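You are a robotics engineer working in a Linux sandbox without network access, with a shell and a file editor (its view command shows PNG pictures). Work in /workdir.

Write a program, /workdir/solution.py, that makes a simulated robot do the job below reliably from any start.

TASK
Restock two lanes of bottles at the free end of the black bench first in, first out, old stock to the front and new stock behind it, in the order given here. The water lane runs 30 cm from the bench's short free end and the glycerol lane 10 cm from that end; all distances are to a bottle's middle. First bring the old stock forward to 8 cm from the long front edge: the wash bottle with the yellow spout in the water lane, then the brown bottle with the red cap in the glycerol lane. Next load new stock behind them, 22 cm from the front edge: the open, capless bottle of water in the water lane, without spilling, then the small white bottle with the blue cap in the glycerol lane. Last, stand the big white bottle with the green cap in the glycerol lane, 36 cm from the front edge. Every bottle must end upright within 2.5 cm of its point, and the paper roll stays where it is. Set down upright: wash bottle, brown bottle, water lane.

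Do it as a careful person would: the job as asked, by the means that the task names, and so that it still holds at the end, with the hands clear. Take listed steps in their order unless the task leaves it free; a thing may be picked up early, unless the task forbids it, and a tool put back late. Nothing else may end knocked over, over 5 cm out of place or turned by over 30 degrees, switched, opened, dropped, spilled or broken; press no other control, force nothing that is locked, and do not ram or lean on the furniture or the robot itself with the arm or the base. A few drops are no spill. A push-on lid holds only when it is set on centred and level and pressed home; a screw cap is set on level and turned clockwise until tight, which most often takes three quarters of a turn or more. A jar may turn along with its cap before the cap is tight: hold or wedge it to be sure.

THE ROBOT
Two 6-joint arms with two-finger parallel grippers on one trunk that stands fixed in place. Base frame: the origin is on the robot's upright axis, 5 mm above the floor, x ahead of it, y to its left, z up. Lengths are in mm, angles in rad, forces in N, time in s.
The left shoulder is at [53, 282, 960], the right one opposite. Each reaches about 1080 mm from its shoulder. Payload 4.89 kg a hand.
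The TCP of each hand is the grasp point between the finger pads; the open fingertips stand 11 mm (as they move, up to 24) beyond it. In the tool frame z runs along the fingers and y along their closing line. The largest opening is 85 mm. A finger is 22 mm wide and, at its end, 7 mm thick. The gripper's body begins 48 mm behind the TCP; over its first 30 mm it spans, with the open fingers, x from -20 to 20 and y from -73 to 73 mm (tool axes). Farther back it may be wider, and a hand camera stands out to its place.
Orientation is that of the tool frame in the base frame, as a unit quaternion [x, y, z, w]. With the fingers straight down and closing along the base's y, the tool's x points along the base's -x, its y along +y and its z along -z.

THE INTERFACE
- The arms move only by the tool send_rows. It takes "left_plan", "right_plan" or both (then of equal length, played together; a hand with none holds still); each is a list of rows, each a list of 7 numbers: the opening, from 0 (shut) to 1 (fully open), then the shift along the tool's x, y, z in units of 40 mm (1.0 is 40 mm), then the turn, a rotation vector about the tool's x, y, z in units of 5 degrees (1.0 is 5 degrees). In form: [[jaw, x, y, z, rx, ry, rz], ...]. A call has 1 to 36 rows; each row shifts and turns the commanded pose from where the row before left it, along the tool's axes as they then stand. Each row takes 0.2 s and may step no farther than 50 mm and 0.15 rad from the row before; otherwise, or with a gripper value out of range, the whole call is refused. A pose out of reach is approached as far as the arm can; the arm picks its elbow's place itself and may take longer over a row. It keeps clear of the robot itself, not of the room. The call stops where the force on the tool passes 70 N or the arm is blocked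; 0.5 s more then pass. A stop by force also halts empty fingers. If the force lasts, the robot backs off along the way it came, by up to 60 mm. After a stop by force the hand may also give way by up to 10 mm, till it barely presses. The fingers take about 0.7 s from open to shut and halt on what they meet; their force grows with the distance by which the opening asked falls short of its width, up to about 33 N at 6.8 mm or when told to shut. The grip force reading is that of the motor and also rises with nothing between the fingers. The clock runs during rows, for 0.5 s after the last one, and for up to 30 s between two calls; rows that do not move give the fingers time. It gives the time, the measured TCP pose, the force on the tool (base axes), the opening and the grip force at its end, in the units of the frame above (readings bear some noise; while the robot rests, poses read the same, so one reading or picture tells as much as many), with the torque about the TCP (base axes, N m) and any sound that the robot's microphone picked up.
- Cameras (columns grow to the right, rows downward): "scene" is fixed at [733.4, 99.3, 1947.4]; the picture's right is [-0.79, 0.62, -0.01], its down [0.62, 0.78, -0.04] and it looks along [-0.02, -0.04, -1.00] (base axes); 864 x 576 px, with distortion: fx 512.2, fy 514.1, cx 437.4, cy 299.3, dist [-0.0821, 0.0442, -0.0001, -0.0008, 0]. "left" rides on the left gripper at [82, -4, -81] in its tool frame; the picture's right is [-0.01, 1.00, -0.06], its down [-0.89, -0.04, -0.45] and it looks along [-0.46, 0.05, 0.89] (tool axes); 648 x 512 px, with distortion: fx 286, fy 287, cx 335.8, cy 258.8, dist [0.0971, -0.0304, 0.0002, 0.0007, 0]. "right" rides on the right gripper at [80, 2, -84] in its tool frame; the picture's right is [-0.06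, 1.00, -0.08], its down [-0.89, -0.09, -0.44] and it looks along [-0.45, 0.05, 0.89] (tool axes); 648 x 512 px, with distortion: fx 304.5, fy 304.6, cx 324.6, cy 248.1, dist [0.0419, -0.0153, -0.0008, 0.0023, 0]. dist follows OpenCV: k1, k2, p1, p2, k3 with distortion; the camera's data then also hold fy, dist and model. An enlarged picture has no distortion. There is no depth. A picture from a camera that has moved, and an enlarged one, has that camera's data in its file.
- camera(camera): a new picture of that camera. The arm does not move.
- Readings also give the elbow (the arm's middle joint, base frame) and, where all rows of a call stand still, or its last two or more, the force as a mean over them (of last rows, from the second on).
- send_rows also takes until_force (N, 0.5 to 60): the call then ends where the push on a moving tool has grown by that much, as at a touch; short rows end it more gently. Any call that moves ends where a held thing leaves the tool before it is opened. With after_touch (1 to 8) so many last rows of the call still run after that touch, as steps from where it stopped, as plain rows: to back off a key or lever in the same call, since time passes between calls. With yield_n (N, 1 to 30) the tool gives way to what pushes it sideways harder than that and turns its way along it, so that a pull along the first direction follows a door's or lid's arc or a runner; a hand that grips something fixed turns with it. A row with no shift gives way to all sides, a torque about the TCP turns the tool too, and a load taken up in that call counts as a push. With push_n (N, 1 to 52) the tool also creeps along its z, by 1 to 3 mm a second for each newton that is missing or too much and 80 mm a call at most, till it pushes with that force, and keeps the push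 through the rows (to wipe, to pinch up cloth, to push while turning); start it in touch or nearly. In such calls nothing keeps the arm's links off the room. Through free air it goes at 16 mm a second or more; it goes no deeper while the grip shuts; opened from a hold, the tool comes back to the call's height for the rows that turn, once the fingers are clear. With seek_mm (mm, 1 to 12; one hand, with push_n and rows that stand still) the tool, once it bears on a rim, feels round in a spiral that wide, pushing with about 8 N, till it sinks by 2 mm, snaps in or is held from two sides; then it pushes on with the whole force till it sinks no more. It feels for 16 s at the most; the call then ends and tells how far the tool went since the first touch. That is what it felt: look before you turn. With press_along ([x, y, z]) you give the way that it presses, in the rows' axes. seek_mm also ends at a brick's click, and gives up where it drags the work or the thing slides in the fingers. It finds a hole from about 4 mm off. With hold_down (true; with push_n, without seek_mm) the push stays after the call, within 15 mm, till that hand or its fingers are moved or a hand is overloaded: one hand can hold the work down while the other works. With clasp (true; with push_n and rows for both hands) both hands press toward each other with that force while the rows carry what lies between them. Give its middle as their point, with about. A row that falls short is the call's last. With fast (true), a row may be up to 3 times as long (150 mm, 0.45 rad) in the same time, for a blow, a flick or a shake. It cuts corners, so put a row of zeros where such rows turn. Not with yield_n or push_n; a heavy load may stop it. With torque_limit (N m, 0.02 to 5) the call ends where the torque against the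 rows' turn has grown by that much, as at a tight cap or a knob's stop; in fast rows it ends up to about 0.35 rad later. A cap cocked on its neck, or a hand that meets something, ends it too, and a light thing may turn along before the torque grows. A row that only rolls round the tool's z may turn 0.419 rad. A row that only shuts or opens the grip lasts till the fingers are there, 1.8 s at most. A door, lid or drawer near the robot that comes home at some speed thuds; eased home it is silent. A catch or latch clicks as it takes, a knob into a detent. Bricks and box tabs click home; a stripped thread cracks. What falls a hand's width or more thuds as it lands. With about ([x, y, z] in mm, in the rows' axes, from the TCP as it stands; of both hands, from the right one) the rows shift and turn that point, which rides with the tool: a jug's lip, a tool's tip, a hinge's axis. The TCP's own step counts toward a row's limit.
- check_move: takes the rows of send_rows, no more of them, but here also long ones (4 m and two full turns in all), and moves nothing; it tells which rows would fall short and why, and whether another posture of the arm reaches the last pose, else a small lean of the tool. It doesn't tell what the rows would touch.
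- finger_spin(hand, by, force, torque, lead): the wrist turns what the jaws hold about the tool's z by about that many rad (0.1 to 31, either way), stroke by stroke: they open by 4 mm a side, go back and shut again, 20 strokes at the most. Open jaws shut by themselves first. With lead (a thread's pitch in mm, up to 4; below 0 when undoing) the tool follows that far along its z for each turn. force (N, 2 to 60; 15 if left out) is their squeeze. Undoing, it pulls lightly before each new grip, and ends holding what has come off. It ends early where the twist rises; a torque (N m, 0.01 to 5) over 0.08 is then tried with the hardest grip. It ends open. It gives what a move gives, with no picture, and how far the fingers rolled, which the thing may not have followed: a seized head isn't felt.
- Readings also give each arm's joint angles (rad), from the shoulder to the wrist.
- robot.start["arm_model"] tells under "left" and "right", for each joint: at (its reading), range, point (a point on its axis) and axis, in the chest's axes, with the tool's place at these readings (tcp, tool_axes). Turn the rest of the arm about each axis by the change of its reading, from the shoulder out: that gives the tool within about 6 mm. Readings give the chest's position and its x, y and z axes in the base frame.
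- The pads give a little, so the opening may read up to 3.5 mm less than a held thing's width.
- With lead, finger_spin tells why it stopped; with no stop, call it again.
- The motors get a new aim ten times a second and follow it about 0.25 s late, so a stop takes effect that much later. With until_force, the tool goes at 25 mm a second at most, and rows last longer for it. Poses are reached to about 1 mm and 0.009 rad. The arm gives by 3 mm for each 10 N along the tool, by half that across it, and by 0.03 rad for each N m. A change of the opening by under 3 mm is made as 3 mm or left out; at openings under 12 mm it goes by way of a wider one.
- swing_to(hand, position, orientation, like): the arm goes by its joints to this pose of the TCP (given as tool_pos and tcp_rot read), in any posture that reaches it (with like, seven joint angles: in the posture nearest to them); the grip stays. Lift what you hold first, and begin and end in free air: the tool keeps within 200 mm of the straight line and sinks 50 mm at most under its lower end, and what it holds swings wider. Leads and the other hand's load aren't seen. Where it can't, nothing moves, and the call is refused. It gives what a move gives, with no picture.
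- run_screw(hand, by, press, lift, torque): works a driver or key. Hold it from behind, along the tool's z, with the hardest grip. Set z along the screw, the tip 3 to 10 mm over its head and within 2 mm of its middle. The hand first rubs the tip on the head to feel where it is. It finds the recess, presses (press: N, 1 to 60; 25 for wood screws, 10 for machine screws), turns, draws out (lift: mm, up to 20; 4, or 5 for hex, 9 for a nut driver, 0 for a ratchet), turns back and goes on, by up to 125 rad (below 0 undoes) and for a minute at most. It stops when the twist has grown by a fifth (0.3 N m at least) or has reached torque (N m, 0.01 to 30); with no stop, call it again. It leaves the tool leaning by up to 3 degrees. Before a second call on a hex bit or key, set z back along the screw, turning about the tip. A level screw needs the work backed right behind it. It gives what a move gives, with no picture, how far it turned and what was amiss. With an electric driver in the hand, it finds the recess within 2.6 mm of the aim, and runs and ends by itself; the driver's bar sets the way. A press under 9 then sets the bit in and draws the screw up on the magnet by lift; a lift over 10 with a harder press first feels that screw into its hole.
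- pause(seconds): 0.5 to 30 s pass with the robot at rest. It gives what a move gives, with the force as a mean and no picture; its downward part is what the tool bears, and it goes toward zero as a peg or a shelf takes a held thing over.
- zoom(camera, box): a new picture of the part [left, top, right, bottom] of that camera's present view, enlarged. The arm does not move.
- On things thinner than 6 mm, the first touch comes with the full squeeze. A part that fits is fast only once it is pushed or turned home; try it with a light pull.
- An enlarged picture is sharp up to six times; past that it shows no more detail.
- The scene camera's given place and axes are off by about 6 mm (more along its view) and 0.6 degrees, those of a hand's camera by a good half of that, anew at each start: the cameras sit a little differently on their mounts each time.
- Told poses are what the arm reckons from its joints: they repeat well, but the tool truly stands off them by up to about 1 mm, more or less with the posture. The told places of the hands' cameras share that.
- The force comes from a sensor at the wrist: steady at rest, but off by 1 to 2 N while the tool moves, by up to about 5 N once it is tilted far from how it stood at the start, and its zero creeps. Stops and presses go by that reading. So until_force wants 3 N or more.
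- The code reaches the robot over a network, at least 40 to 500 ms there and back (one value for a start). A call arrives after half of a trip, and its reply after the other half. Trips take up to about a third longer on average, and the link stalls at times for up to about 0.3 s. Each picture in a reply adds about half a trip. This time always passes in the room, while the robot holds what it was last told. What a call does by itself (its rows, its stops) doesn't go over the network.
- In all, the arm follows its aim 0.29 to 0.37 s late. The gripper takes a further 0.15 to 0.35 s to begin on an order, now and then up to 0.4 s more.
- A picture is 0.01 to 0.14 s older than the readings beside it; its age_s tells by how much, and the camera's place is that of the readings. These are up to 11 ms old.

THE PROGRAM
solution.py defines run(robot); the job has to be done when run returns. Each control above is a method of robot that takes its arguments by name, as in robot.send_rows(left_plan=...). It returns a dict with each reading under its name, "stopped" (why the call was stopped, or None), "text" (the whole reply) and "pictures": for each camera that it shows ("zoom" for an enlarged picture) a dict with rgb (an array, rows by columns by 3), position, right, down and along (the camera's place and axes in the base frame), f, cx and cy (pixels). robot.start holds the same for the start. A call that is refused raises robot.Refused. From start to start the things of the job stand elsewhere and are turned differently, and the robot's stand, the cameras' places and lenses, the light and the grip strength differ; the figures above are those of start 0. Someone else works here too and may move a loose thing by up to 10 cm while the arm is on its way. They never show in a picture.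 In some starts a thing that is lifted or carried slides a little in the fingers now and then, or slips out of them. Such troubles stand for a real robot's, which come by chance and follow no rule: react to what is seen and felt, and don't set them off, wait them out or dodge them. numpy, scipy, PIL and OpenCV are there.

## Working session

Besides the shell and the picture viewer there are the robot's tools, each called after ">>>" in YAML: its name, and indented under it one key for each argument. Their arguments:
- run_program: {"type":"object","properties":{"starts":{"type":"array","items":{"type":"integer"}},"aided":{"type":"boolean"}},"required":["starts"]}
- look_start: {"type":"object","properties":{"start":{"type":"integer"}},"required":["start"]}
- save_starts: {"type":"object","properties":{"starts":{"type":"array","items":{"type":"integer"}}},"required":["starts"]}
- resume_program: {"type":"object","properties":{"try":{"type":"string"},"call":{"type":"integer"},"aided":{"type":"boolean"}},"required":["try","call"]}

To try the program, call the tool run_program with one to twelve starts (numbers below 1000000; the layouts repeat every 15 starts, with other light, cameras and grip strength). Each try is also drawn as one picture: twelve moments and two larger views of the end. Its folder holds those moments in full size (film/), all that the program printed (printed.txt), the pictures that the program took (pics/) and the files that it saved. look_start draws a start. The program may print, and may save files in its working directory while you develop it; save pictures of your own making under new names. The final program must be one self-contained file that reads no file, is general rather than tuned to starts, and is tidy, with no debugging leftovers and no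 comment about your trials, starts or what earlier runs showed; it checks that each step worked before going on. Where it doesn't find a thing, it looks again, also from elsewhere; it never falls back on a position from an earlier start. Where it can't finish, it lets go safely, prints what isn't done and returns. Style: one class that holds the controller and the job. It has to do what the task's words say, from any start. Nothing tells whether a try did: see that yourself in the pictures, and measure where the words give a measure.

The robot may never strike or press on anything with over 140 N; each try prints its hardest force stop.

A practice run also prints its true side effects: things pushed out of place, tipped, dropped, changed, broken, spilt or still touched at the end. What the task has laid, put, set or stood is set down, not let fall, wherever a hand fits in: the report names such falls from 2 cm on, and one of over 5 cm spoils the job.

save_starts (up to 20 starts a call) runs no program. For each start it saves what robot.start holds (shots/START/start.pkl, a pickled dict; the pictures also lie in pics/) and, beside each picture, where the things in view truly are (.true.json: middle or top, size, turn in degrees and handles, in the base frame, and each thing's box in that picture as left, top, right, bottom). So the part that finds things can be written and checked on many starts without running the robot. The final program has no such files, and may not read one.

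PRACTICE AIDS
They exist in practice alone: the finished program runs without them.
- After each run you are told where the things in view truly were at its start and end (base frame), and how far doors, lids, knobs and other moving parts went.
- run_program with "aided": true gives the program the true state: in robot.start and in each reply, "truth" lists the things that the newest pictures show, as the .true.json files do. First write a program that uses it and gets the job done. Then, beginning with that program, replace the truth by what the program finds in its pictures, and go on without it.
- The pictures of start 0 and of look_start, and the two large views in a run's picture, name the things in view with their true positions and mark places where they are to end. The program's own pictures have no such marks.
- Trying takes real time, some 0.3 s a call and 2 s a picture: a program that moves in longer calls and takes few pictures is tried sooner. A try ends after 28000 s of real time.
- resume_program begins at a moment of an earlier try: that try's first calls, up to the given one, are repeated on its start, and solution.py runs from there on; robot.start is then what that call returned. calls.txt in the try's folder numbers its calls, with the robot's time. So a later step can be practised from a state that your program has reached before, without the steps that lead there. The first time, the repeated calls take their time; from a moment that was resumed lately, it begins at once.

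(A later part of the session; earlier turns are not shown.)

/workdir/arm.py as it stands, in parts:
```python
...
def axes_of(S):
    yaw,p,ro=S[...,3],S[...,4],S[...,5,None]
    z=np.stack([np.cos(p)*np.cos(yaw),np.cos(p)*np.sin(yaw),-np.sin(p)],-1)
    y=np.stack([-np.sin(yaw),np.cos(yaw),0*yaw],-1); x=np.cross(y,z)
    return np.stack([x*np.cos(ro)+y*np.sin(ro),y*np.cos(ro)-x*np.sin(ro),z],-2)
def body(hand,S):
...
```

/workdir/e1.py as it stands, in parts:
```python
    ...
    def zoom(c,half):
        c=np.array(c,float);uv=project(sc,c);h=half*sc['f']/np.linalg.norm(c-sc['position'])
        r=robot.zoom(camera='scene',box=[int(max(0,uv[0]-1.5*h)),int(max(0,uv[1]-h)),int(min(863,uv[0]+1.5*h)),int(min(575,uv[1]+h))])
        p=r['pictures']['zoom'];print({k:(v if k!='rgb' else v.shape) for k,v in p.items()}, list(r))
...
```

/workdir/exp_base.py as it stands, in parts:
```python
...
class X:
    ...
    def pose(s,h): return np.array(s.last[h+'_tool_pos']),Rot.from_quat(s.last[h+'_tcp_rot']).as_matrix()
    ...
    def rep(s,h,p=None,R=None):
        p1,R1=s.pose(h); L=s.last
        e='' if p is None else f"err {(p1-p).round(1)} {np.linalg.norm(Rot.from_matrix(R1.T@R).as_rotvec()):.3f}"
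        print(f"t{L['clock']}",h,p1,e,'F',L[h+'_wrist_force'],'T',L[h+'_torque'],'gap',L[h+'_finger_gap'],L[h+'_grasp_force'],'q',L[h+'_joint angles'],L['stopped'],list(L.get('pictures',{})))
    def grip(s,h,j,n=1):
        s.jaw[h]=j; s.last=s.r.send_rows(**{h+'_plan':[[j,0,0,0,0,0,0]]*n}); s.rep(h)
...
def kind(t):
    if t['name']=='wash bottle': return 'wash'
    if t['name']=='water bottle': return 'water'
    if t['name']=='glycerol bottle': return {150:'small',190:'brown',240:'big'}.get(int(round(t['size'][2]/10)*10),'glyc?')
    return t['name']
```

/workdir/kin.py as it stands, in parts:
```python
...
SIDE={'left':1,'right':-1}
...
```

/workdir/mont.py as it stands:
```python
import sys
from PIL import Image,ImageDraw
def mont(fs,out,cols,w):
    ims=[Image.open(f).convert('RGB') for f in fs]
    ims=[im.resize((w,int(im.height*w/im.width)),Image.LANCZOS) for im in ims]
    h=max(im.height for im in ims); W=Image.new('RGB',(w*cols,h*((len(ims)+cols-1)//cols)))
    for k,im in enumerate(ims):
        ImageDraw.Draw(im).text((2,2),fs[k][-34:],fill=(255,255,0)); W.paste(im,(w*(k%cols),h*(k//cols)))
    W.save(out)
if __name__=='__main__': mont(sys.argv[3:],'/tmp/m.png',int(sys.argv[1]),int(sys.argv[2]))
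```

>>> run_program:
  starts: [9,1,3]

```text
start 9: the program ran to its end; ended at 92 s after 56 calls; force stops 0; side effects: none; picture: runs/006_start9/film.png
truly, at the start (base frame, mm): wash bottle middle [1049.0, -33.0, 987.0], turned -124.0 degrees; wash worktop top [1086.0, 209.0, 881.0], turned -132.0 degrees; glycerol bottle middle [814.0, -448.0, 976.0], turned -118.0 degrees; water bottle middle [815.0, 65.0, 971.0], turned -69.0 degrees; glycerol bottle middle [854.0, -290.0, 956.0], turned 65.0 degrees; glycerol bottle middle [991.0, -203.0, 1001.0], turned 143.0 degrees
truly, at the end (base frame, mm): wash bottle middle [1049.0, -33.0, 987.0], turned -124.0 degrees; wash worktop top [1086.0, 209.0, 881.0], turned -132.0 degrees; glycerol bottle middle [814.0, -448.0, 976.0], turned -118.0 degrees; water bottle middle [815.0, 65.0, 971.0], turned -69.0 degrees; glycerol bottle middle [854.0, -290.0, 956.0], turned 65.0 degrees; glycerol bottle middle [991.0, -203.0, 1001.0], turned 143.0 degrees
[665.  -2. 412.]
clear 19.0
t32.0 left [ 306.7  -68.5 1235.5] err [-0.4 -0.5  0.5] 0.003 F [1.0, 0.6, 0.1] T [-0.08, 0.14, -0.01] gap 85.2 0.1 q [0.927, -0.026, 0.0, 1.459, 1.71, 1.728, 0.501] None []
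CAM left [ -28. -150.  412.]
clear 8.0
t39.0 left [ 528.1 -194.9 1235.8] err [-0.5 -0.6  0.8] 0.005 F [1.0, 2.4, -0.2] T [-0.3, 0.07, -0.2] gap 85.2 0.1 q [0.853, 0.443, 0.0, 1.025, 1.983, 1.92, -2.361] None []
CAM left [ 70. 207. 471.]
clear 3.0
t50.7 left [ 613.1  130.3 1235.5] err [ 0.9 -0.2  0.5] 0.006 F [1.6, 1.6, 0.4] T [-0.14, 0.22, -0.15] gap 85.2 0.0 q [0.15, -0.016, 0.0, 1.592, 2.115, 1.276, 2.445] None []
CAM left [326.  66. 470.]
clear 24.0
t53.7 left [ 790.6  106.2 1235.3] err [-0.4 -1.4  0.3] 0.008 F [1.3, 1.2, 0.6] T [-0.11, 0.2, -0.14] gap 85.2 0.1 q [0.096, 0.464, 0.0, 0.97, 1.85, 1.107, 2.11] None []
CAM left [423. 208. 470.]
clear 24.0
t56.6 left [ 889.6  219.4 1235.2] err [ 0.1 -1.4  0.2] 0.007 F [0.9, 1.3, 0.5] T [-0.11, 0.13, -0.08] gap 85.2 0.1 q [-0.063, 0.695, 0.0, 0.588, 1.641, 1.063, 1.988] None []
CAM left [573. 209. 470.]
clear 19.0
t65.0 left [ 381.1  449.5 1260.1] err [ 1.1 -0.5  0.1] 0.003 F [0.2, 0.2, -0.2] T [-0.02, 0.0, 0.04] gap 85.2 0.0 q [-0.52, -0.408, 0.0, 1.581, 1.176, 1.571, -0.52] None []
clear 39.0
t66.9 right [ 424.6 -236.7 1235.6] err [-0.7  0.3  0.6] 0.002 F [-0.1, -0.2, 0.8] T [0.07, 0.02, -0.03] gap 85.2 0.1 q [0.061, -0.417, 0.0, 1.761, 1.639, 1.461, -0.347] None []
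CAM right [-141.  103.  407.]
clear 30.0
t69.9 right [ 642.2 -292.7 1234.9] err [ 0.4  0.  -0.1] 0.006 F [-0.1, -0.4, 0.7] T [0.1, 0.02, -0.01] gap 85.2 0.0 q [-0.106, 0.066, 0.0, 1.354, 1.644, 1.344, -0.768] None []
CAM right [-50. 328. 406.]
clear 13.0
t74.0 right [ 805.1 -105.2 1236. ] err [-0.7 -1.2  1. ] 0.003 F [0.3, 0.1, 1.0] T [0.01, 0.09, -0.03] gap 85.2 0.1 q [0.199, 0.661, 0.0, 0.539, 1.497, 1.457, -0.367] None []
CAM right [201. 318. 408.]
clear 8.0
t81.5 right [ 805.6 -103.8 1235. ] err [-0.2  0.2  0. ] 0.003 F [-0.2, -0.8, 1.1] T [0.15, 0.07, -0.01] gap 85.2 0.0 q [0.164, 0.454, 0.0, 1.023, 2.044, 1.333, 2.545] None []
CAM right [322. 340. 467.]
clear 24.0
t84.3 right [ 707.7 -217.3 1234.5] err [ 0.3 -0.1 -0.5] 0.005 F [0.6, -0.4, 0.9] T [0.09, 0.13, -0.01] gap 85.2 0.0 q [-0.033, 0.127, 0.0, 1.436, 2.059, 1.19, 2.297] None []
CAM right [172. 338. 467.]
clear 19.0
t92.3 right [ 381.  -400.5 1259.5] err [ 1.  -0.5 -0.5] 0.002 F [0.6, 0.0, 1.2] T [0.05, 0.09, 0.01] gap 85.2 0.0 q [-0.37, -0.41, 0.0, 1.583, 1.175, 1.571, -0.372] None []

start 1: the program ran to its end; ended at 115 s after 56 calls; force stops 0; side effects: none; picture: runs/006_start1/film.png
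truly, at the start (base frame, mm): wash bottle middle [805.0, -637.0, 984.0], turned 163.0 degrees; wash worktop top [1010.0, -574.0, 886.0], turned -176.0 degrees; glycerol bottle middle [370.0, -778.0, 981.0], turned -43.0 degrees; water bottle middle [735.0, -490.0, 976.0], turned -159.0 degrees; glycerol bottle middle [508.0, -730.0, 961.0], turned -152.0 degrees; glycerol bottle middle [719.0, -762.0, 1006.0], turned -6.0 degrees
truly, at the end (base frame, mm): wash bottle middle [805.0, -637.0, 984.0], turned 163.0 degrees; wash worktop top [1010.0, -574.0, 886.0], turned -176.0 degrees; glycerol bottle middle [370.0, -778.0, 981.0], turned -43.0 degrees; water bottle middle [735.0, -490.0, 976.0], turned -159.0 degrees; glycerol bottle middle [508.0, -730.0, 961.0], turned -152.0 degrees; glycerol bottle middle [719.0, -762.0, 1006.0], turned -6.0 degrees
 [ 0.1 -0.5  0.7] 0.003 F [-0.6, 0.5, 0.0] T [-0.09, -0.08, 0.01] gap 85.3 0.0 q [-0.293, 0.021, 0.0, 1.417, 1.735, 1.669, 0.309] None []
CAM right [272. 186. 409.]
clear 11.0
t52.7 right [ 689.2 -572.2 1235.1] err [-0.3 -0.2  0.1] 0.002 F [-0.2, 0.5, -0.3] T [-0.09, -0.03, -0.01] gap 85.3 0.1 q [-0.468, 0.175, 0.0, 1.251, 1.733, 1.513, -0.178] None []
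CAM right [305. 315. 410.]
clear 11.0
t56.8 right [ 536.  -535.4 1233.8] err [ 0.3 -0.1 -1.2] 0.002 F [0.2, -0.2, -0.9] T [-0.01, -0.01, 0.02] gap 85.3 0.0 q [-0.565, -0.215, 0.0, 1.634, 1.717, 1.471, -0.304] None []
CAM right [153. 269. 410.]
clear 30.0
t60.9 right [ 394.8 -648.4 1235.3] err [-0.2 -0.4  0.3] 0.005 F [0.9, 0.4, -0.8] T [-0.06, 0.1, -0.02] gap 85.3 0.0 q [-1.122, -0.384, 0.0, 1.703, 1.456, 1.285, -1.114] None []
CAM right [ -1. 394. 410.]
clear 30.0
t66.2 right [ 662.8 -272.4 1234.4] err [-0.5  0.7 -0.6] 0.003 F [-0.6, -0.2, -0.5] T [-0.01, -0.1, 0.03] gap 85.3 0.1 q [0.087, 0.157, 0.0, 1.265, 1.689, 1.733, 0.525] None []
CAM right [312.  -1. 409.]
clear 30.0
t70.1 right [ 771.  -363.9 1234.7] err [-0.7  0.1 -0.3] 0.005 F [-0.5, 0.6, -0.2] T [-0.09, -0.07, 0.0] gap 85.3 0.1 q [-0.054, 0.4, 0.0, 0.949, 1.616, 1.737, 0.546] None []
CAM right [421.  85. 410.]
clear 8.0
t77.9 right [ 821.5 -359.3 1235.2] err [0.  0.4 0.2] 0.009 F [-1.1, -0.1, -1.3] T [-0.08, -0.21, 0.08] gap 85.3 0.2 q [0.012, 0.421, 0.0, 1.056, 1.986, 1.92, -2.367] None []
CAM right [551. 173. 468.]
clear 13.0
t82.8 right [ 790.2 -562.5 1235.2] err [1.1 0.8 0.2] 0.009 F [-1.2, -0.1, -0.4] T [-0.04, -0.16, 0.13] gap 85.3 0.1 q [-0.264, 0.365, 0.0, 1.138, 2.019, 1.916, -2.37] None []
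CAM right [496. 371. 468.]
clear 13.0
t88.7 right [ 478.4 -441.  1235.4] err [ 1.2 -1.   0.4] 0.006 F [-0.1, -0.6, -0.9] T [0.0, -0.06, 0.08] gap 85.3 0.1 q [-0.353, -0.517, 0.0, 1.969, 2.063, 1.609, -2.857] None []
CAM right [207. 223. 468.]
clear 3.0
t102.7 right [ 590.3 -581.3 1235.3] err [ 0.4 -0.6  0.3] 0.007 F [0.4, -0.2, -0.5] T [-0.03, 0.02, 0.01] gap 85.3 0.2 q [-0.677, -0.192, 0.0, 1.747, 2.087, 1.265, 2.426] None []
CAM right [319. 333. 468.]
clear 24.0
t106.7 right [ 444.6 -643.8 1235.8] err [-0.2 -0.2  0.8] 0.007 F [1.1, -0.5, -1.2] T [0.04, 0.07, 0.04] gap 85.3 0.2 q [-1.161, -0.429, 0.0, 1.841, 1.667, 1.005, 1.775] None []
CAM right [166. 380. 468.]
clear 19.0
t115.2 right [ 380.6 -400.4 1260.6] err [ 0.6 -0.4  0.6] 0.006 F [-0.1, -0.5, -0.1] T [0.07, -0.01, 0.01] gap 85.3 0.0 q [-0.368, -0.41, 0.0, 1.581, 1.173, 1.573, -0.375] None []

start 3: the program ran to its end; ended at 88 s after 56 calls; force stops 0; side effects: none; picture: runs/006_start3/film.png
truly, at the start (base frame, mm): wash bottle middle [989.0, -7.0, 984.0], turned -151.0 degrees; wash worktop top [1105.0, 151.0, 875.0], turned -136.0 degrees; glycerol bottle middle [713.0, -344.0, 970.0], turned 175.0 degrees; water bottle middle [856.0, 34.0, 965.0], turned 17.0 degrees; glycerol bottle middle [792.0, -218.0, 950.0], turned 141.0 degrees; glycerol bottle middle [918.0, -150.0, 995.0], turned -17.0 degrees; specimen jar middle [779.0, 196.0, 942.0], turned -46.0 degrees
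truly, at the end (base frame, mm): wash bottle middle [989.0, -7.0, 984.0], turned -151.0 degrees; wash worktop top [1105.0, 151.0, 875.0], turned -136.0 degrees; glycerol bottle middle [713.0, -344.0, 970.0], turned 175.0 degrees; water bottle middle [856.0, 34.0, 965.0], turned 17.0 degrees; glycerol bottle middle [792.0, -218.0, 950.0], turned 141.0 degrees; glycerol bottle middle [918.0, -150.0, 995.0], turned -17.0 degrees
.]
clear 24.0
t31.4 left [ 820.7  211.  1233.8] err [-1.   0.3 -1.2] 0.007 F [1.6, 0.4, -0.7] T [-0.1, 0.18, -0.16] gap 85.3 0.1 q [-0.059, 0.476, 0.0, 0.941, 1.759, 1.052, 1.967] None []
CAM left [534. 116. 472.]
clear 19.0
t39.7 left [ 379.4  449.6 1259.3] err [-0.6 -0.4 -0.7] 0.006 F [0.3, -0.4, 0.1] T [0.05, 0.02, -0.01] gap 85.3 0.0 q [-0.522, -0.408, 0.0, 1.583, 1.171, 1.571, -0.518] None []
clear 41.0
t41.6 right [ 450.2 -270.7 1235.4] err [-0.9  1.   0.4] 0.007 F [0.2, -1.4, -1.5] T [0.16, -0.01, 0.03] gap 85.3 0.1 q [-0.04, -0.391, 0.0, 1.744, 1.637, 1.442, -0.431] None []
CAM right [-147.  165.  407.]
clear 25.0
t44.4 right [ 662.9 -277.9 1234.9] err [-0.2  1.2 -0.1] 0.003 F [0.4, -0.7, -1.5] T [0.1, 0.0, 0.0] gap 85.3 0.1 q [-0.063, 0.117, 0.0, 1.306, 1.672, 1.382, -0.637] None []
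CAM right [ -1. 334. 406.]
clear 9.0
t48.1 right [ 808.3 -142.3 1235.9] err [-1.1  0.4  0.9] 0.004 F [0.8, -0.9, -1.7] T [0.12, 0.07, 0.03] gap 85.3 0.0 q [0.152, 0.616, 0.0, 0.618, 1.531, 1.457, -0.361] None []
CAM right [199. 327. 407.]
clear 11.0
t51.5 right [ 741.1  -68.7 1234.8] err [-0.1  0.9 -0.2] 0.005 F [0.3, -0.5, -1.1] T [0.04, 0.01, 0.01] gap 85.3 0.1 q [0.316, 0.515, 0.0, 0.785, 1.613, 1.621, 0.161] None []
CAM right [215. 192. 406.]
clear 30.0
t54.7 right [ 499.4  116.3 1233.9] err [-0.6  0.5 -1.1] 0.007 F [0.6, -0.6, -0.9] T [0.06, 0.08, 0.01] gap 85.3 0.1 q [0.749, 0.346, 0.0, 1.023, 1.632, 1.74, 0.546] None []
CAM right [ 163. -105.  405.]
clear 8.0
t62.5 right [ 708.9   38.5 1234.4] err [-0.6  0.8 -0.6] 0.001 F [0.3, -1.3, -1.3] T [0.07, -0.04, 0.07] gap 85.3 0.1 q [0.55, 0.504, 0.0, 0.934, 1.951, 1.918, -2.354] None []
CAM right [349. 176. 466.]
clear 24.0
t65.3 right [ 632.4 -100.1 1234.9] err [-1.5  1.1 -0.1] 0.004 F [1.6, -0.8, -2.0] T [0.07, 0.06, 0.04] gap 85.3 0.1 q [0.332, 0.08, 0.0, 1.51, 2.197, 1.646, -2.8] None []
CAM right [206. 224. 467.]
clear 3.0
t76.8 right [ 591.7 -275.1 1235.2] err [-0.7  1.5  0.2] 0.003 F [1.2, -0.7, -2.1] T [0.11, 0.04, 0.04] gap 85.3 0.1 q [-0.143, -0.197, 0.0, 1.747, 2.054, 1.213, 2.339] None []
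CAM right [ 74. 283. 466.]
clear 21.0
t80.1 right [ 808.5 -141.1 1234.5] err [-0.9  1.6 -0.5] 0.003 F [1.3, -1.5, -1.9] T [0.17, 0.07, 0.09] gap 85.3 0.0 q [0.117, 0.421, 0.0, 1.07, 2.061, 1.339, 2.555] None []
CAM right [323. 333. 466.]
clear 19.0
t87.7 right [ 378.8 -398.  1259.7] err [-1.2  2.  -0.3] 0.004 F [0.2, 0.4, -0.7] T [-0.06, 0.04, 0.0] gap 85.3 0.1 q [-0.367, -0.414, 0.0, 1.585, 1.169, 1.569, -0.361] None []
```

```bash
cd /workdir; ls runs; grep -h -E "CAM|skip" runs/*_start9/printed.txt | tr '\n' ' '; echo; grep -h -E "CAM|skip" runs/*_start1/printed.txt | tr '\n' ' '; python3 mont.py 4 486 $(ls $(ls -d runs/*_start9 | tail -1)/pics/*.png | grep -v -E "000_|scene")
```

```text
002_start9
005_start59
006_start1
006_start3
006_start9
CAM left [ 465. -153.  412.] CAM left [ 235. -103.  412.] CAM left [101. 108. 412.] CAM left [283. 147. 412.] CAM left [416.  98. 413.] CAM left [665.  -2. 412.] CAM left [ -28. -150.  412.] CAM left [ 70. 207. 471.] CAM left [326.  66. 470.] CAM left [423. 208. 470.] CAM left [573. 209. 470.] CAM right [-141.  103.  407.] CAM right [-50. 328. 406.] CAM right [201. 318. 408.] CAM right [322. 340. 467.] CAM right [172. 338. 467.] 
CAM left [  53. -138.  409.] CAM left [-122.   30.  409.] CAM left [ 335. -148.  410.] CAM left [284.  70. 467.] CAM right [169.  88. 410.] CAM right [272. 186. 409.] CAM right [305. 315. 410.] CAM right [153. 269. 410.] CAM right [ -1. 394. 410.] CAM right [312.  -1. 409.] CAM right [421.  85. 410.] CAM right [551. 173. 468.] CAM right [496. 371. 468.] CAM right [207. 223. 468.] CAM right [319. 333. 468.] CAM right [166. 380. 468.] 
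```

View /tmp/m.png

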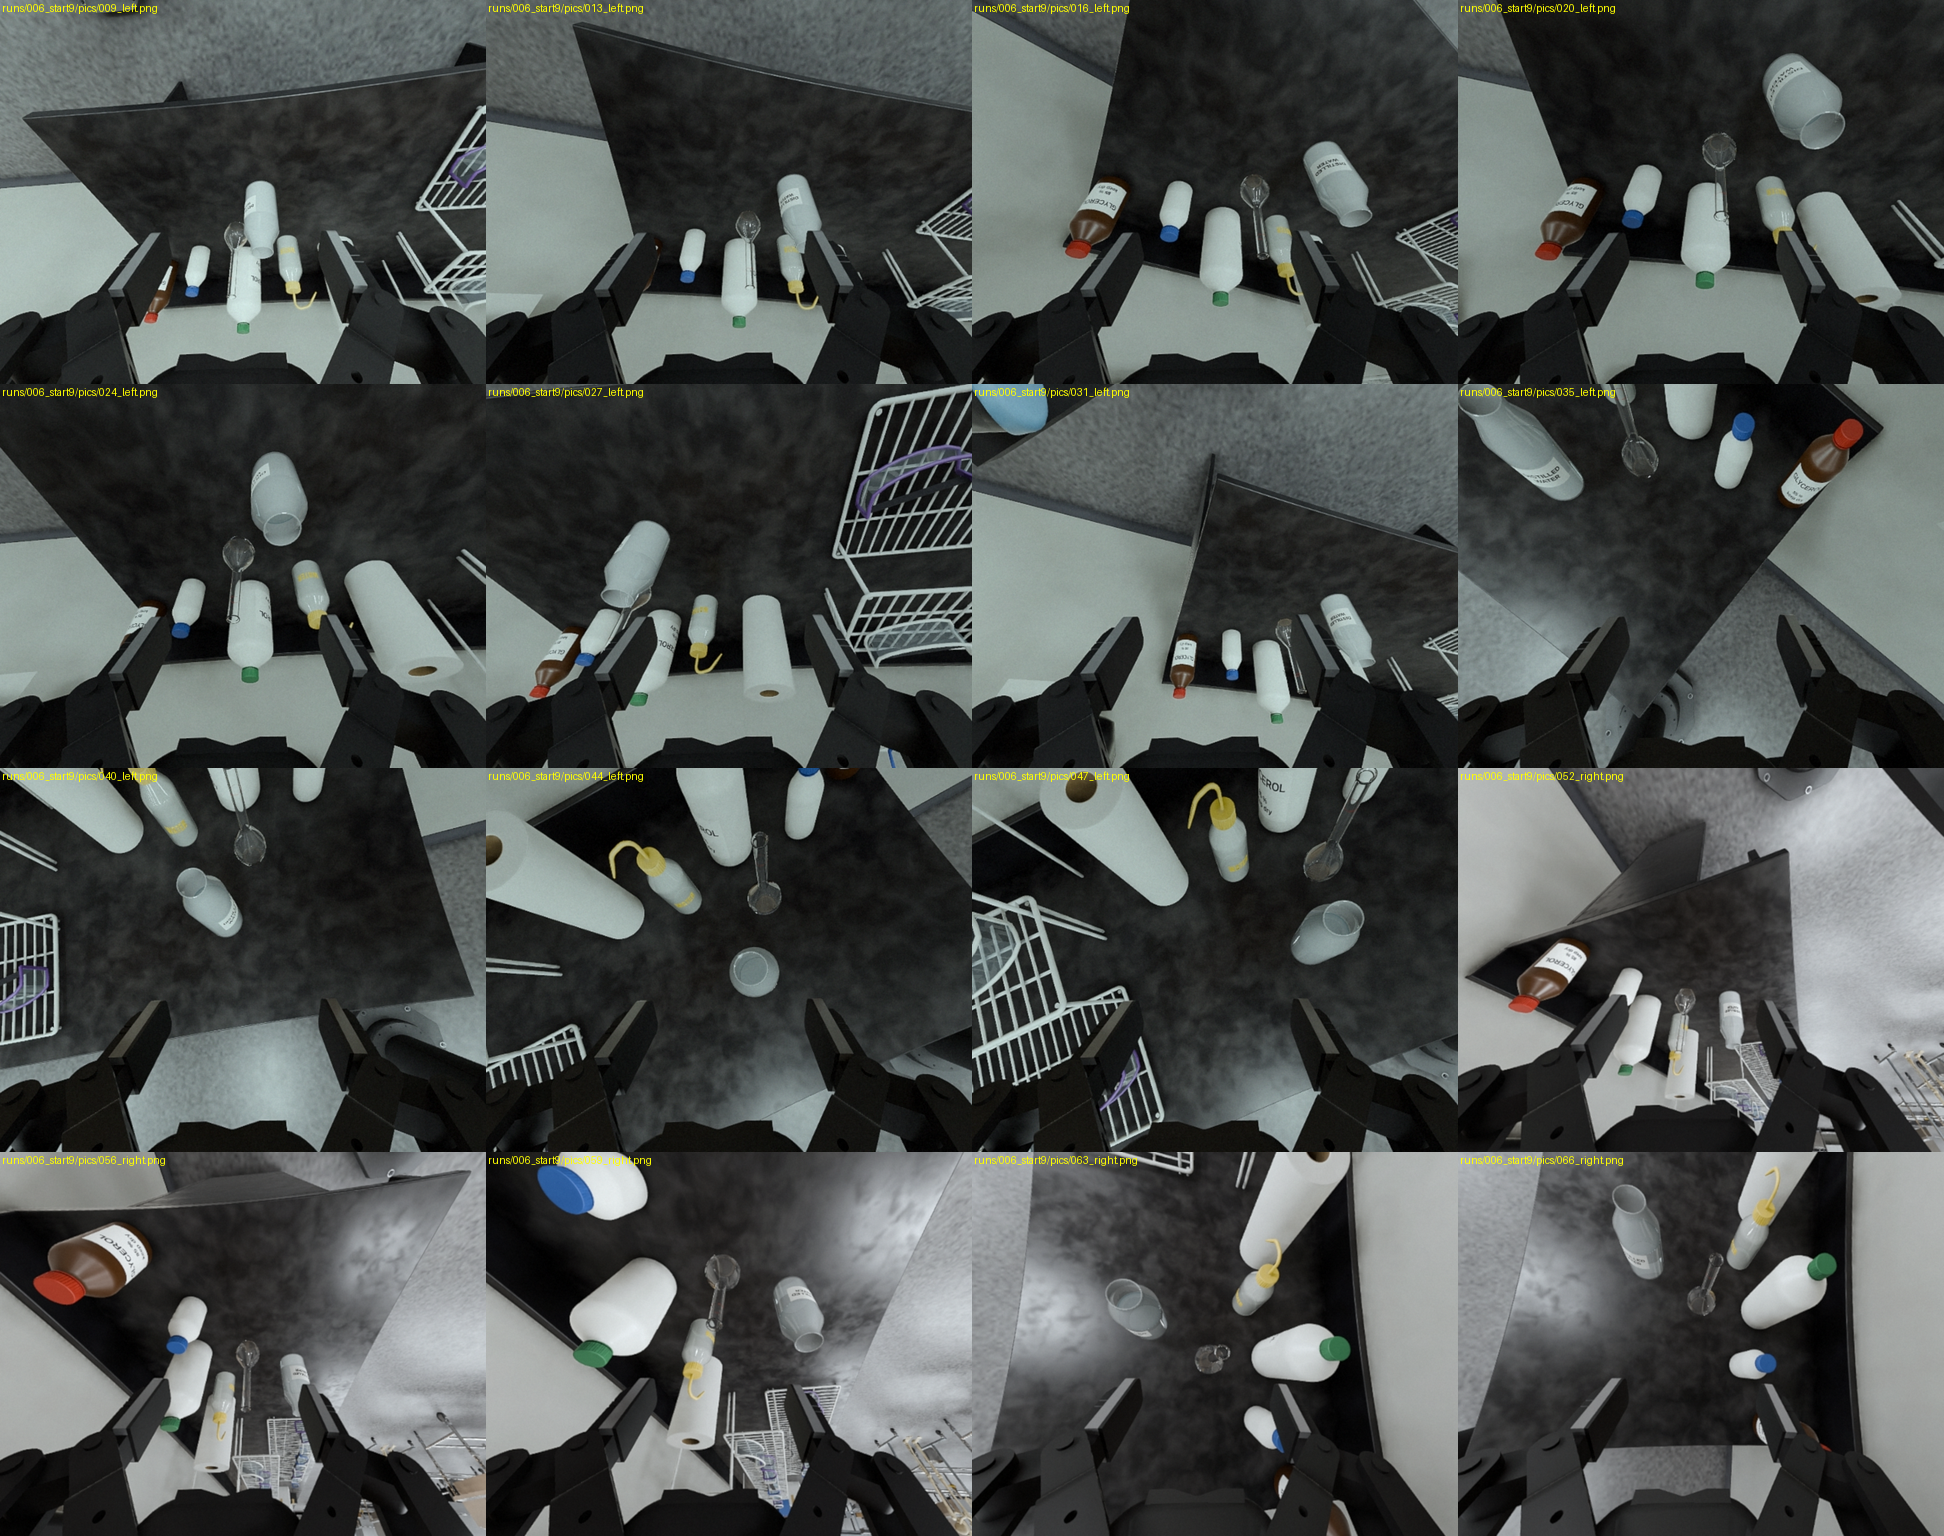

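```bash
cd /workdir && ls && cat > quiet.py <<'E'
import builtins
def print(*a,**k):
    with open('log.txt','a') as f: builtins.print(*a,file=f)
E
sed -i 's/(1,55,6)/(1,45,6)/' e2.py && cat quiet.py kin.py exp_base.py coarse.py arm.py e2.py > solution.py
```

```text
arm.py
coarse.py
dev.py
e1.py
e2.py
exp_base.py
kin.py
mont.py
pics
runs
shots
solution.py
start0
tab.py
```

>>> run_program:
  starts: [30,17,34,50,21,37,23,25,26,42,13,59]

```text
start 30: the program ran to its end; ended at 90 s after 56 calls; force stops 0; side effects: none; picture: runs/007_start30/film.png
truly, at the start (base frame, mm): wash bottle middle [937.0, 242.0, 978.0], turned -150.0 degrees; wash worktop top [1071.0, 370.0, 875.0], turned -128.0 degrees; glycerol bottle middle [681.0, -185.0, 970.0], turned 31.0 degrees; water bottle middle [752.0, 327.0, 965.0], turned 99.0 degrees; glycerol bottle middle [794.0, 9.0, 950.0], turned -99.0 degrees; glycerol bottle middle [917.0, 100.0, 995.0], turned 57.0 degrees
truly, at the end (base frame, mm): wash bottle middle [937.0, 242.0, 978.0], turned -150.0 degrees; glycerol bottle middle [681.0, -185.0, 970.0], turned 31.0 degrees; water bottle middle [752.0, 327.0, 965.0], turned 99.0 degrees; glycerol bottle middle [794.0, 9.0, 950.0], turned -99.0 degrees; glycerol bottle middle [917.0, 100.0, 995.0], turned 57.0 degrees

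start 17: the program ran to its end; ended at 105 s after 56 calls; force stops 0; side effects: none; picture: runs/007_start17/film.png
truly, at the start (base frame, mm): wash bottle middle [976.0, -8.0, 977.0], turned -147.0 degrees; wash worktop top [1095.0, 186.0, 879.0], turned -135.0 degrees; glycerol bottle middle [773.0, -439.0, 974.0], turned 64.0 degrees; water bottle middle [826.0, 49.0, 969.0], turned 80.0 degrees; glycerol bottle middle [825.0, -282.0, 954.0], turned 1.0 degrees; glycerol bottle middle [1007.0, -169.0, 999.0], turned -148.0 degrees; empty jar middle [772.0, 233.0, 949.0], turned -9.0 degrees; specimen jar middle [936.0, 164.0, 944.0], turned 124.0 degrees
truly, at the end (base frame, mm): wash bottle middle [976.0, -8.0, 977.0], turned -147.0 degrees; wash worktop top [1095.0, 186.0, 879.0], turned -135.0 degrees; glycerol bottle middle [773.0, -439.0, 974.0], turned 64.0 degrees; water bottle middle [826.0, 49.0, 969.0], turned 80.0 degrees; glycerol bottle middle [825.0, -282.0, 954.0], turned 1.0 degrees; glycerol bottle middle [1007.0, -169.0, 999.0], turned -148.0 degrees

start 34: the program ran to its end; ended at 96 s after 56 calls; force stops 0; side effects: none; picture: runs/007_start34/film.png
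truly, at the start (base frame, mm): wash bottle middle [971.0, -83.0, 992.0], turned -134.0 degrees; wash worktop top [1088.0, 120.0, 888.0], turned -137.0 degrees; glycerol bottle middle [698.0, -469.0, 983.0], turned 143.0 degrees; water bottle middle [804.0, -24.0, 978.0], turned 60.0 degrees; glycerol bottle middle [787.0, -308.0, 963.0], turned 99.0 degrees; glycerol bottle middle [937.0, -232.0, 1008.0], turned -45.0 degrees
truly, at the end (base frame, mm): wash bottle middle [971.0, -83.0, 992.0], turned -134.0 degrees; wash worktop top [1088.0, 120.0, 888.0], turned -137.0 degrees; glycerol bottle middle [698.0, -469.0, 983.0], turned 143.0 degrees; water bottle middle [804.0, -24.0, 978.0], turned 60.0 degrees; glycerol bottle middle [787.0, -308.0, 963.0], turned 99.0 degrees; glycerol bottle middle [937.0, -232.0, 1008.0], turned -45.0 degrees

start 50: the program ran to its end; ended at 88 s after 56 calls; force stops 0; side effects: none; picture: runs/007_start50/film.png
truly, at the start (base frame, mm): wash bottle middle [1027.0, 246.0, 992.0], turned -127.0 degrees; wash worktop top [1114.0, 290.0, 883.0], turned -131.0 degrees; glycerol bottle middle [768.0, -147.0, 978.0], turned -122.0 degrees; water bottle middle [848.0, 281.0, 973.0], turned 149.0 degrees; glycerol bottle middle [850.0, -30.0, 958.0], turned 139.0 degrees; glycerol bottle middle [964.0, 75.0, 1003.0], turned 88.0 degrees
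truly, at the end (base frame, mm): wash bottle middle [1027.0, 246.0, 992.0], turned -127.0 degrees; wash worktop top [1114.0, 290.0, 883.0], turned -131.0 degrees; glycerol bottle middle [768.0, -147.0, 978.0], turned -122.0 degrees; water bottle middle [848.0, 281.0, 973.0], turned 149.0 degrees; glycerol bottle middle [850.0, -30.0, 958.0], turned 139.0 degrees; glycerol bottle middle [964.0, 75.0, 1003.0], turned 88.0 degrees

start 21: the program ran to its end; ended at 121 s after 56 calls; force stops 0; side effects: none; picture: runs/007_start21/film.png
truly, at the start (base frame, mm): wash bottle middle [959.0, 114.0, 986.0], turned -137.0 degrees; glycerol bottle middle [763.0, -265.0, 970.0], turned 57.0 degrees; water bottle middle [799.0, 203.0, 965.0], turned -96.0 degrees; glycerol bottle middle [808.0, -141.0, 950.0], turned -69.0 degrees; glycerol bottle middle [919.0, -79.0, 995.0], turned 133.0 degrees; specimen jar middle [896.0, -382.0, 930.0], turned 49.0 degrees
truly, at the end (base frame, mm): wash bottle middle [959.0, 114.0, 986.0], turned -137.0 degrees; glycerol bottle middle [763.0, -265.0, 970.0], turned 57.0 degrees; water bottle middle [799.0, 203.0, 965.0], turned -96.0 degrees; glycerol bottle middle [808.0, -141.0, 950.0], turned -69.0 degrees; glycerol bottle middle [919.0, -79.0, 995.0], turned 133.0 degrees

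start 37: the program ran to its end; ended at 109 s after 56 calls; force stops 0; side effects: none; picture: runs/007_start37/film.png
truly, at the start (base frame, mm): wash bottle middle [939.0, -23.0, 973.0], turned -149.0 degrees; glycerol bottle middle [644.0, -378.0, 970.0], turned -115.0 degrees; water bottle middle [780.0, 120.0, 965.0], turned 78.0 degrees; glycerol bottle middle [747.0, -227.0, 950.0], turned 131.0 degrees; glycerol bottle middle [887.0, -159.0, 995.0], turned 131.0 degrees; empty jar middle [998.0, -314.0, 945.0], turned -51.0 degrees
truly, at the end (base frame, mm): wash bottle middle [939.0, -23.0, 973.0], turned -149.0 degrees; glycerol bottle middle [644.0, -378.0, 970.0], turned -115.0 degrees; water bottle middle [780.0, 120.0, 965.0], turned 78.0 degrees; glycerol bottle middle [747.0, -227.0, 950.0], turned 131.0 degrees; glycerol bottle middle [887.0, -159.0, 995.0], turned 131.0 degrees

start 23: the program ran to its end; ended at 107 s after 56 calls; force stops 0; side effects: none; picture: runs/007_start23/film.png
truly, at the start (base frame, mm): wash bottle middle [820.0, 231.0, 990.0], turned -142.0 degrees; glycerol bottle middle [668.0, -216.0, 981.0], turned 16.0 degrees; water bottle middle [707.0, 257.0, 976.0], turned -48.0 degrees; glycerol bottle middle [738.0, -37.0, 961.0], turned -82.0 degrees; glycerol bottle middle [841.0, 65.0, 1006.0], turned 155.0 degrees
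truly, at the end (base frame, mm): wash bottle middle [820.0, 231.0, 990.0], turned -142.0 degrees; glycerol bottle middle [668.0, -216.0, 981.0], turned 16.0 degrees; water bottle middle [707.0, 257.0, 976.0], turned -48.0 degrees; glycerol bottle middle [738.0, -37.0, 961.0], turned -82.0 degrees; glycerol bottle middle [841.0, 65.0, 1006.0], turned 155.0 degrees

start 25: the program ran to its end; ended at 97 s after 56 calls; force stops 0; side effects: none; picture: runs/007_start25/film.png
truly, at the start (base frame, mm): wash bottle middle [1017.0, 195.0, 988.0], turned -133.0 degrees; wash worktop top [1121.0, 264.0, 888.0], turned -134.0 degrees; glycerol bottle middle [739.0, -245.0, 983.0], turned 125.0 degrees; water bottle middle [826.0, 296.0, 978.0], turned -55.0 degrees; glycerol bottle middle [852.0, -47.0, 963.0], turned -125.0 degrees; glycerol bottle middle [979.0, 44.0, 1008.0], turned 31.0 degrees
truly, at the end (base frame, mm): wash bottle middle [1017.0, 195.0, 988.0], turned -133.0 degrees; wash worktop top [1121.0, 264.0, 888.0], turned -134.0 degrees; glycerol bottle middle [739.0, -245.0, 983.0], turned 125.0 degrees; water bottle middle [826.0, 296.0, 978.0], turned -55.0 degrees; glycerol bottle middle [852.0, -47.0, 963.0], turned -125.0 degrees; glycerol bottle middle [979.0, 44.0, 1008.0], turned 31.0 degrees

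start 26: the program ran to its end; ended at 93 s after 56 calls; force stops 0; side effects: none; picture: runs/007_start26/film.png
truly, at the start (base frame, mm): wash bottle middle [877.0, -30.0, 985.0], turned -166.0 degrees; wash worktop top [1089.0, 68.0, 880.0], turned -142.0 degrees; glycerol bottle middle [646.0, -374.0, 974.0], turned 172.0 degrees; water bottle middle [755.0, 70.0, 969.0], turned -147.0 degrees; glycerol bottle middle [742.0, -274.0, 954.0], turned -92.0 degrees; glycerol bottle middle [921.0, -194.0, 999.0], turned -63.0 degrees
truly, at the end (base frame, mm): wash bottle middle [877.0, -30.0, 985.0], turned -166.0 degrees; wash worktop top [1089.0, 68.0, 880.0], turned -142.0 degrees; glycerol bottle middle [646.0, -374.0, 974.0], turned 172.0 degrees; water bottle middle [755.0, 70.0, 969.0], turned -147.0 degrees; glycerol bottle middle [742.0, -274.0, 954.0], turned -92.0 degrees; glycerol bottle middle [921.0, -194.0, 999.0], turned -63.0 degrees

start 42: the program ran to its end; ended at 90 s after 56 calls; force stops 0; side effects: none; picture: runs/007_start42/film.png
truly, at the start (base frame, mm): wash bottle middle [889.0, 94.0, 993.0], turned -138.0 degrees; wash worktop top [1081.0, 143.0, 883.0], turned -136.0 degrees; glycerol bottle middle [692.0, -307.0, 978.0], turned 53.0 degrees; water bottle middle [728.0, 206.0, 973.0], turned 79.0 degrees; glycerol bottle middle [758.0, -153.0, 958.0], turned 179.0 degrees; glycerol bottle middle [944.0, -41.0, 1003.0], turned -55.0 degrees; specimen jar middle [855.0, -288.0, 933.0], turned 64.0 degrees
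truly, at the end (base frame, mm): wash bottle middle [889.0, 94.0, 993.0], turned -138.0 degrees; wash worktop top [1081.0, 143.0, 883.0], turned -136.0 degrees; glycerol bottle middle [692.0, -307.0, 978.0], turned 53.0 degrees; water bottle middle [728.0, 206.0, 973.0], turned 79.0 degrees; glycerol bottle middle [758.0, -153.0, 958.0], turned 179.0 degrees; glycerol bottle middle [944.0, -41.0, 1003.0], turned -55.0 degrees

start 13: the program ran to its end; ended at 113 s after 56 calls; force stops 0; side effects: none; picture: runs/007_start13/film.png
truly, at the start (base frame, mm): wash bottle middle [963.0, 132.0, 985.0], turned -154.0 degrees; glycerol bottle middle [675.0, -214.0, 980.0], turned 35.0 degrees; water bottle middle [794.0, 192.0, 975.0], turned -55.0 degrees; glycerol bottle middle [741.0, -114.0, 960.0], turned -161.0 degrees; glycerol bottle middle [892.0, -43.0, 1005.0], turned 133.0 degrees; specimen jar middle [806.0, -399.0, 935.0], turned -130.0 degrees
truly, at the end (base frame, mm): wash bottle middle [963.0, 132.0, 985.0], turned -154.0 degrees; glycerol bottle middle [675.0, -214.0, 980.0], turned 35.0 degrees; water bottle middle [794.0, 192.0, 975.0], turned -55.0 degrees; glycerol bottle middle [741.0, -114.0, 960.0], turned -161.0 degrees; glycerol bottle middle [892.0, -43.0, 1005.0], turned 133.0 degrees

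start 59: the program ran to its end; ended at 99 s after 56 calls; force stops 0; side effects: none; picture: runs/007_start59/film.png
truly, at the start (base frame, mm): wash bottle middle [998.0, 252.0, 982.0], turned -159.0 degrees; wash worktop top [1109.0, 303.0, 878.0], turned -130.0 degrees; glycerol bottle middle [802.0, -199.0, 973.0], turned -55.0 degrees; water bottle middle [798.0, 337.0, 968.0], turned 132.0 degrees; glycerol bottle middle [872.0, -27.0, 953.0], turned -162.0 degrees; glycerol bottle middle [1049.0, 114.0, 998.0], turned -149.0 degrees
truly, at the end (base frame, mm): wash bottle middle [998.0, 252.0, 982.0], turned -159.0 degrees; wash worktop top [1109.0, 303.0, 878.0], turned -130.0 degrees; glycerol bottle middle [802.0, -199.0, 973.0], turned -55.0 degrees; water bottle middle [798.0, 337.0, 968.0], turned 132.0 degrees; glycerol bottle middle [872.0, -27.0, 953.0], turned -162.0 degrees; glycerol bottle middle [1049.0, 114.0, 998.0], turned -149.0 degrees
```

```bash
cd /workdir && cat > e3.py <<'E'
def run(robot):
    x=X(robot); d=np.radians
    T={kind(t):t for t in robot.start['truth'] if 'centre' in t}
    z0=T['big']['foot_top_z'][0]
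    B={k:np.array([*t['centre'][:2],t['foot_top_z'][1],t['size'][1]/2]) for k,t in T.items()}
    w=T['wash'];a=d(w['yaw']);B['wash'][:2]+=(w['size'][0]-w['size'][1])/2*np.array([np.cos(a),np.sin(a)]);B['wash'][2]=z0+w['size'][2]*.77
    cur={h:np.r_[x.pose(h)[0],0,np.pi/2,0] for h in SIDE}
    def go(h,S,step=45,**kw):
        a=cur[h];n=int(np.ceil(max(np.linalg.norm((S-a)[:3])/step,np.abs((S-a)[3:]).sum()/.13,1)))
        T=np.linspace(a,S,n+1);A=axes_of(T)
        rows=[[x.jaw[h],*map(float,A[k]@(T[k+1,:3]-T[k,:3])/40),*map(float,Rot.from_matrix(A[k]@A[k+1].T).as_rotvec()/d(5))] for k in range(n)]
        for k in range(0,n,36): x.last=robot.send_rows(**{h+'_plan':rows[k:k+36]},**kw)
        x.rep(h,S[:3],A[-1].T);cur[h]=S.copy()
        if x.last['stopped']: cur[h][:3]=x.pose(h)[0]
    def clear(h,S,k):
        P,R,sl=body(h,S);c=[sl]
        for n,b in B.items():
            if n!=k: c.append((np.maximum(np.linalg.norm(P[...,:2]-b[:2],axis=-1)-b[3],P[...,2]-b[2]-(50 if n=='wash' else 0))-R).min(-1))
        return np.min(c)
    park={'left':np.array([380,450,1260,0,np.pi/2,0]),'right':np.array([380,-400,1260,0,np.pi/2,0])}
    for h in SIDE: go(h,park[h])
    Z=np.array([0,0,1.,0,0,0])
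    for k,p in [('brown',30),('small',35),('water',30),('big',35),('wash',65)]:
        p=d(p);best=[]
        for h in SIDE:
            for yaw in d(np.arange(-80,80,5)):
                S=np.r_[B[k][:3],yaw,p,0];A=axes_of(S);S[:3]-=np.array([0,0,21])+22*A[2]+11*A[0]
                S2=S.copy();S2[:3]-=70*A[2]
                best.append((min(clear(h,np.array([S,S2]),k),clear(h,S2+100*Z,k)),h,S,S2))
        c,h,S,S2=max(best,key=lambda b:b[0]);print('====',k,c,h,S)
        if c<5: continue
        hi=S2.copy();hi[2]=1200
        go(h,hi);go(h,S2);robot.zoom(camera=h,box=[150,0,500,400]) ;go(h,S,15)
        x.grip(h,0,2);go(h,S+15*Z,5);x.last=robot.pause(seconds=1);x.rep(h);robot.camera(camera=h);r=robot.camera(camera='scene');print([t for t in r['truth'] if kind(t)==k])
        x.grip(h,0,2);x.grip(h,0,2)
        go(h,S-6*Z,3,until_force=8);print(x.last['text'][:200]);x.last=robot.pause(seconds=1);x.rep(h)
        x.grip(h,1,2);go(h,S2,15);go(h,hi);go(h,park[h])
    for S in [[450,-500,1260,d(-50),d(60),0],[300,-700,1200,d(-60),d(50),0],[600,-330,1300,d(-55),d(65),0]]:
        go('right',np.array(S));robot.camera(camera='right')
E
cat quiet.py kin.py exp_base.py coarse.py arm.py e3.py > solution.py
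```

```text
(no output)
```

>>> run_program:
  starts: [0]
  aided: true

```text
start 0: the program ran to its end; ended at 163 s after 93 calls; force stops 0; side effects: none; picture: runs/008_start0/film.png
truly, at the start (base frame, mm): wash bottle middle [937.0, 242.0, 978.0], turned -150.0 degrees; glycerol bottle middle [681.0, -185.0, 970.0], turned 31.0 degrees; water bottle middle [752.0, 327.0, 965.0], turned 99.0 degrees; glycerol bottle middle [794.0, 9.0, 950.0], turned -99.0 degrees; glycerol bottle middle [917.0, 100.0, 995.0], turned 57.0 degrees
truly, at the end (base frame, mm): wash bottle middle [936.0, 242.0, 978.0], turned -150.0 degrees; wash worktop top [1071.0, 370.0, 875.0], turned -128.0 degrees; glycerol bottle middle [680.0, -185.0, 970.0], turned 31.0 degrees; water bottle middle [752.0, 327.0, 965.0], turned 99.0 degrees; glycerol bottle middle [793.0, 8.0, 950.0], turned -99.0 degrees; glycerol bottle middle [916.0, 99.0, 995.0], turned 57.0 degrees; slide case middle [826.0, -331.0, 1683.0], turned -131.0 degrees
```

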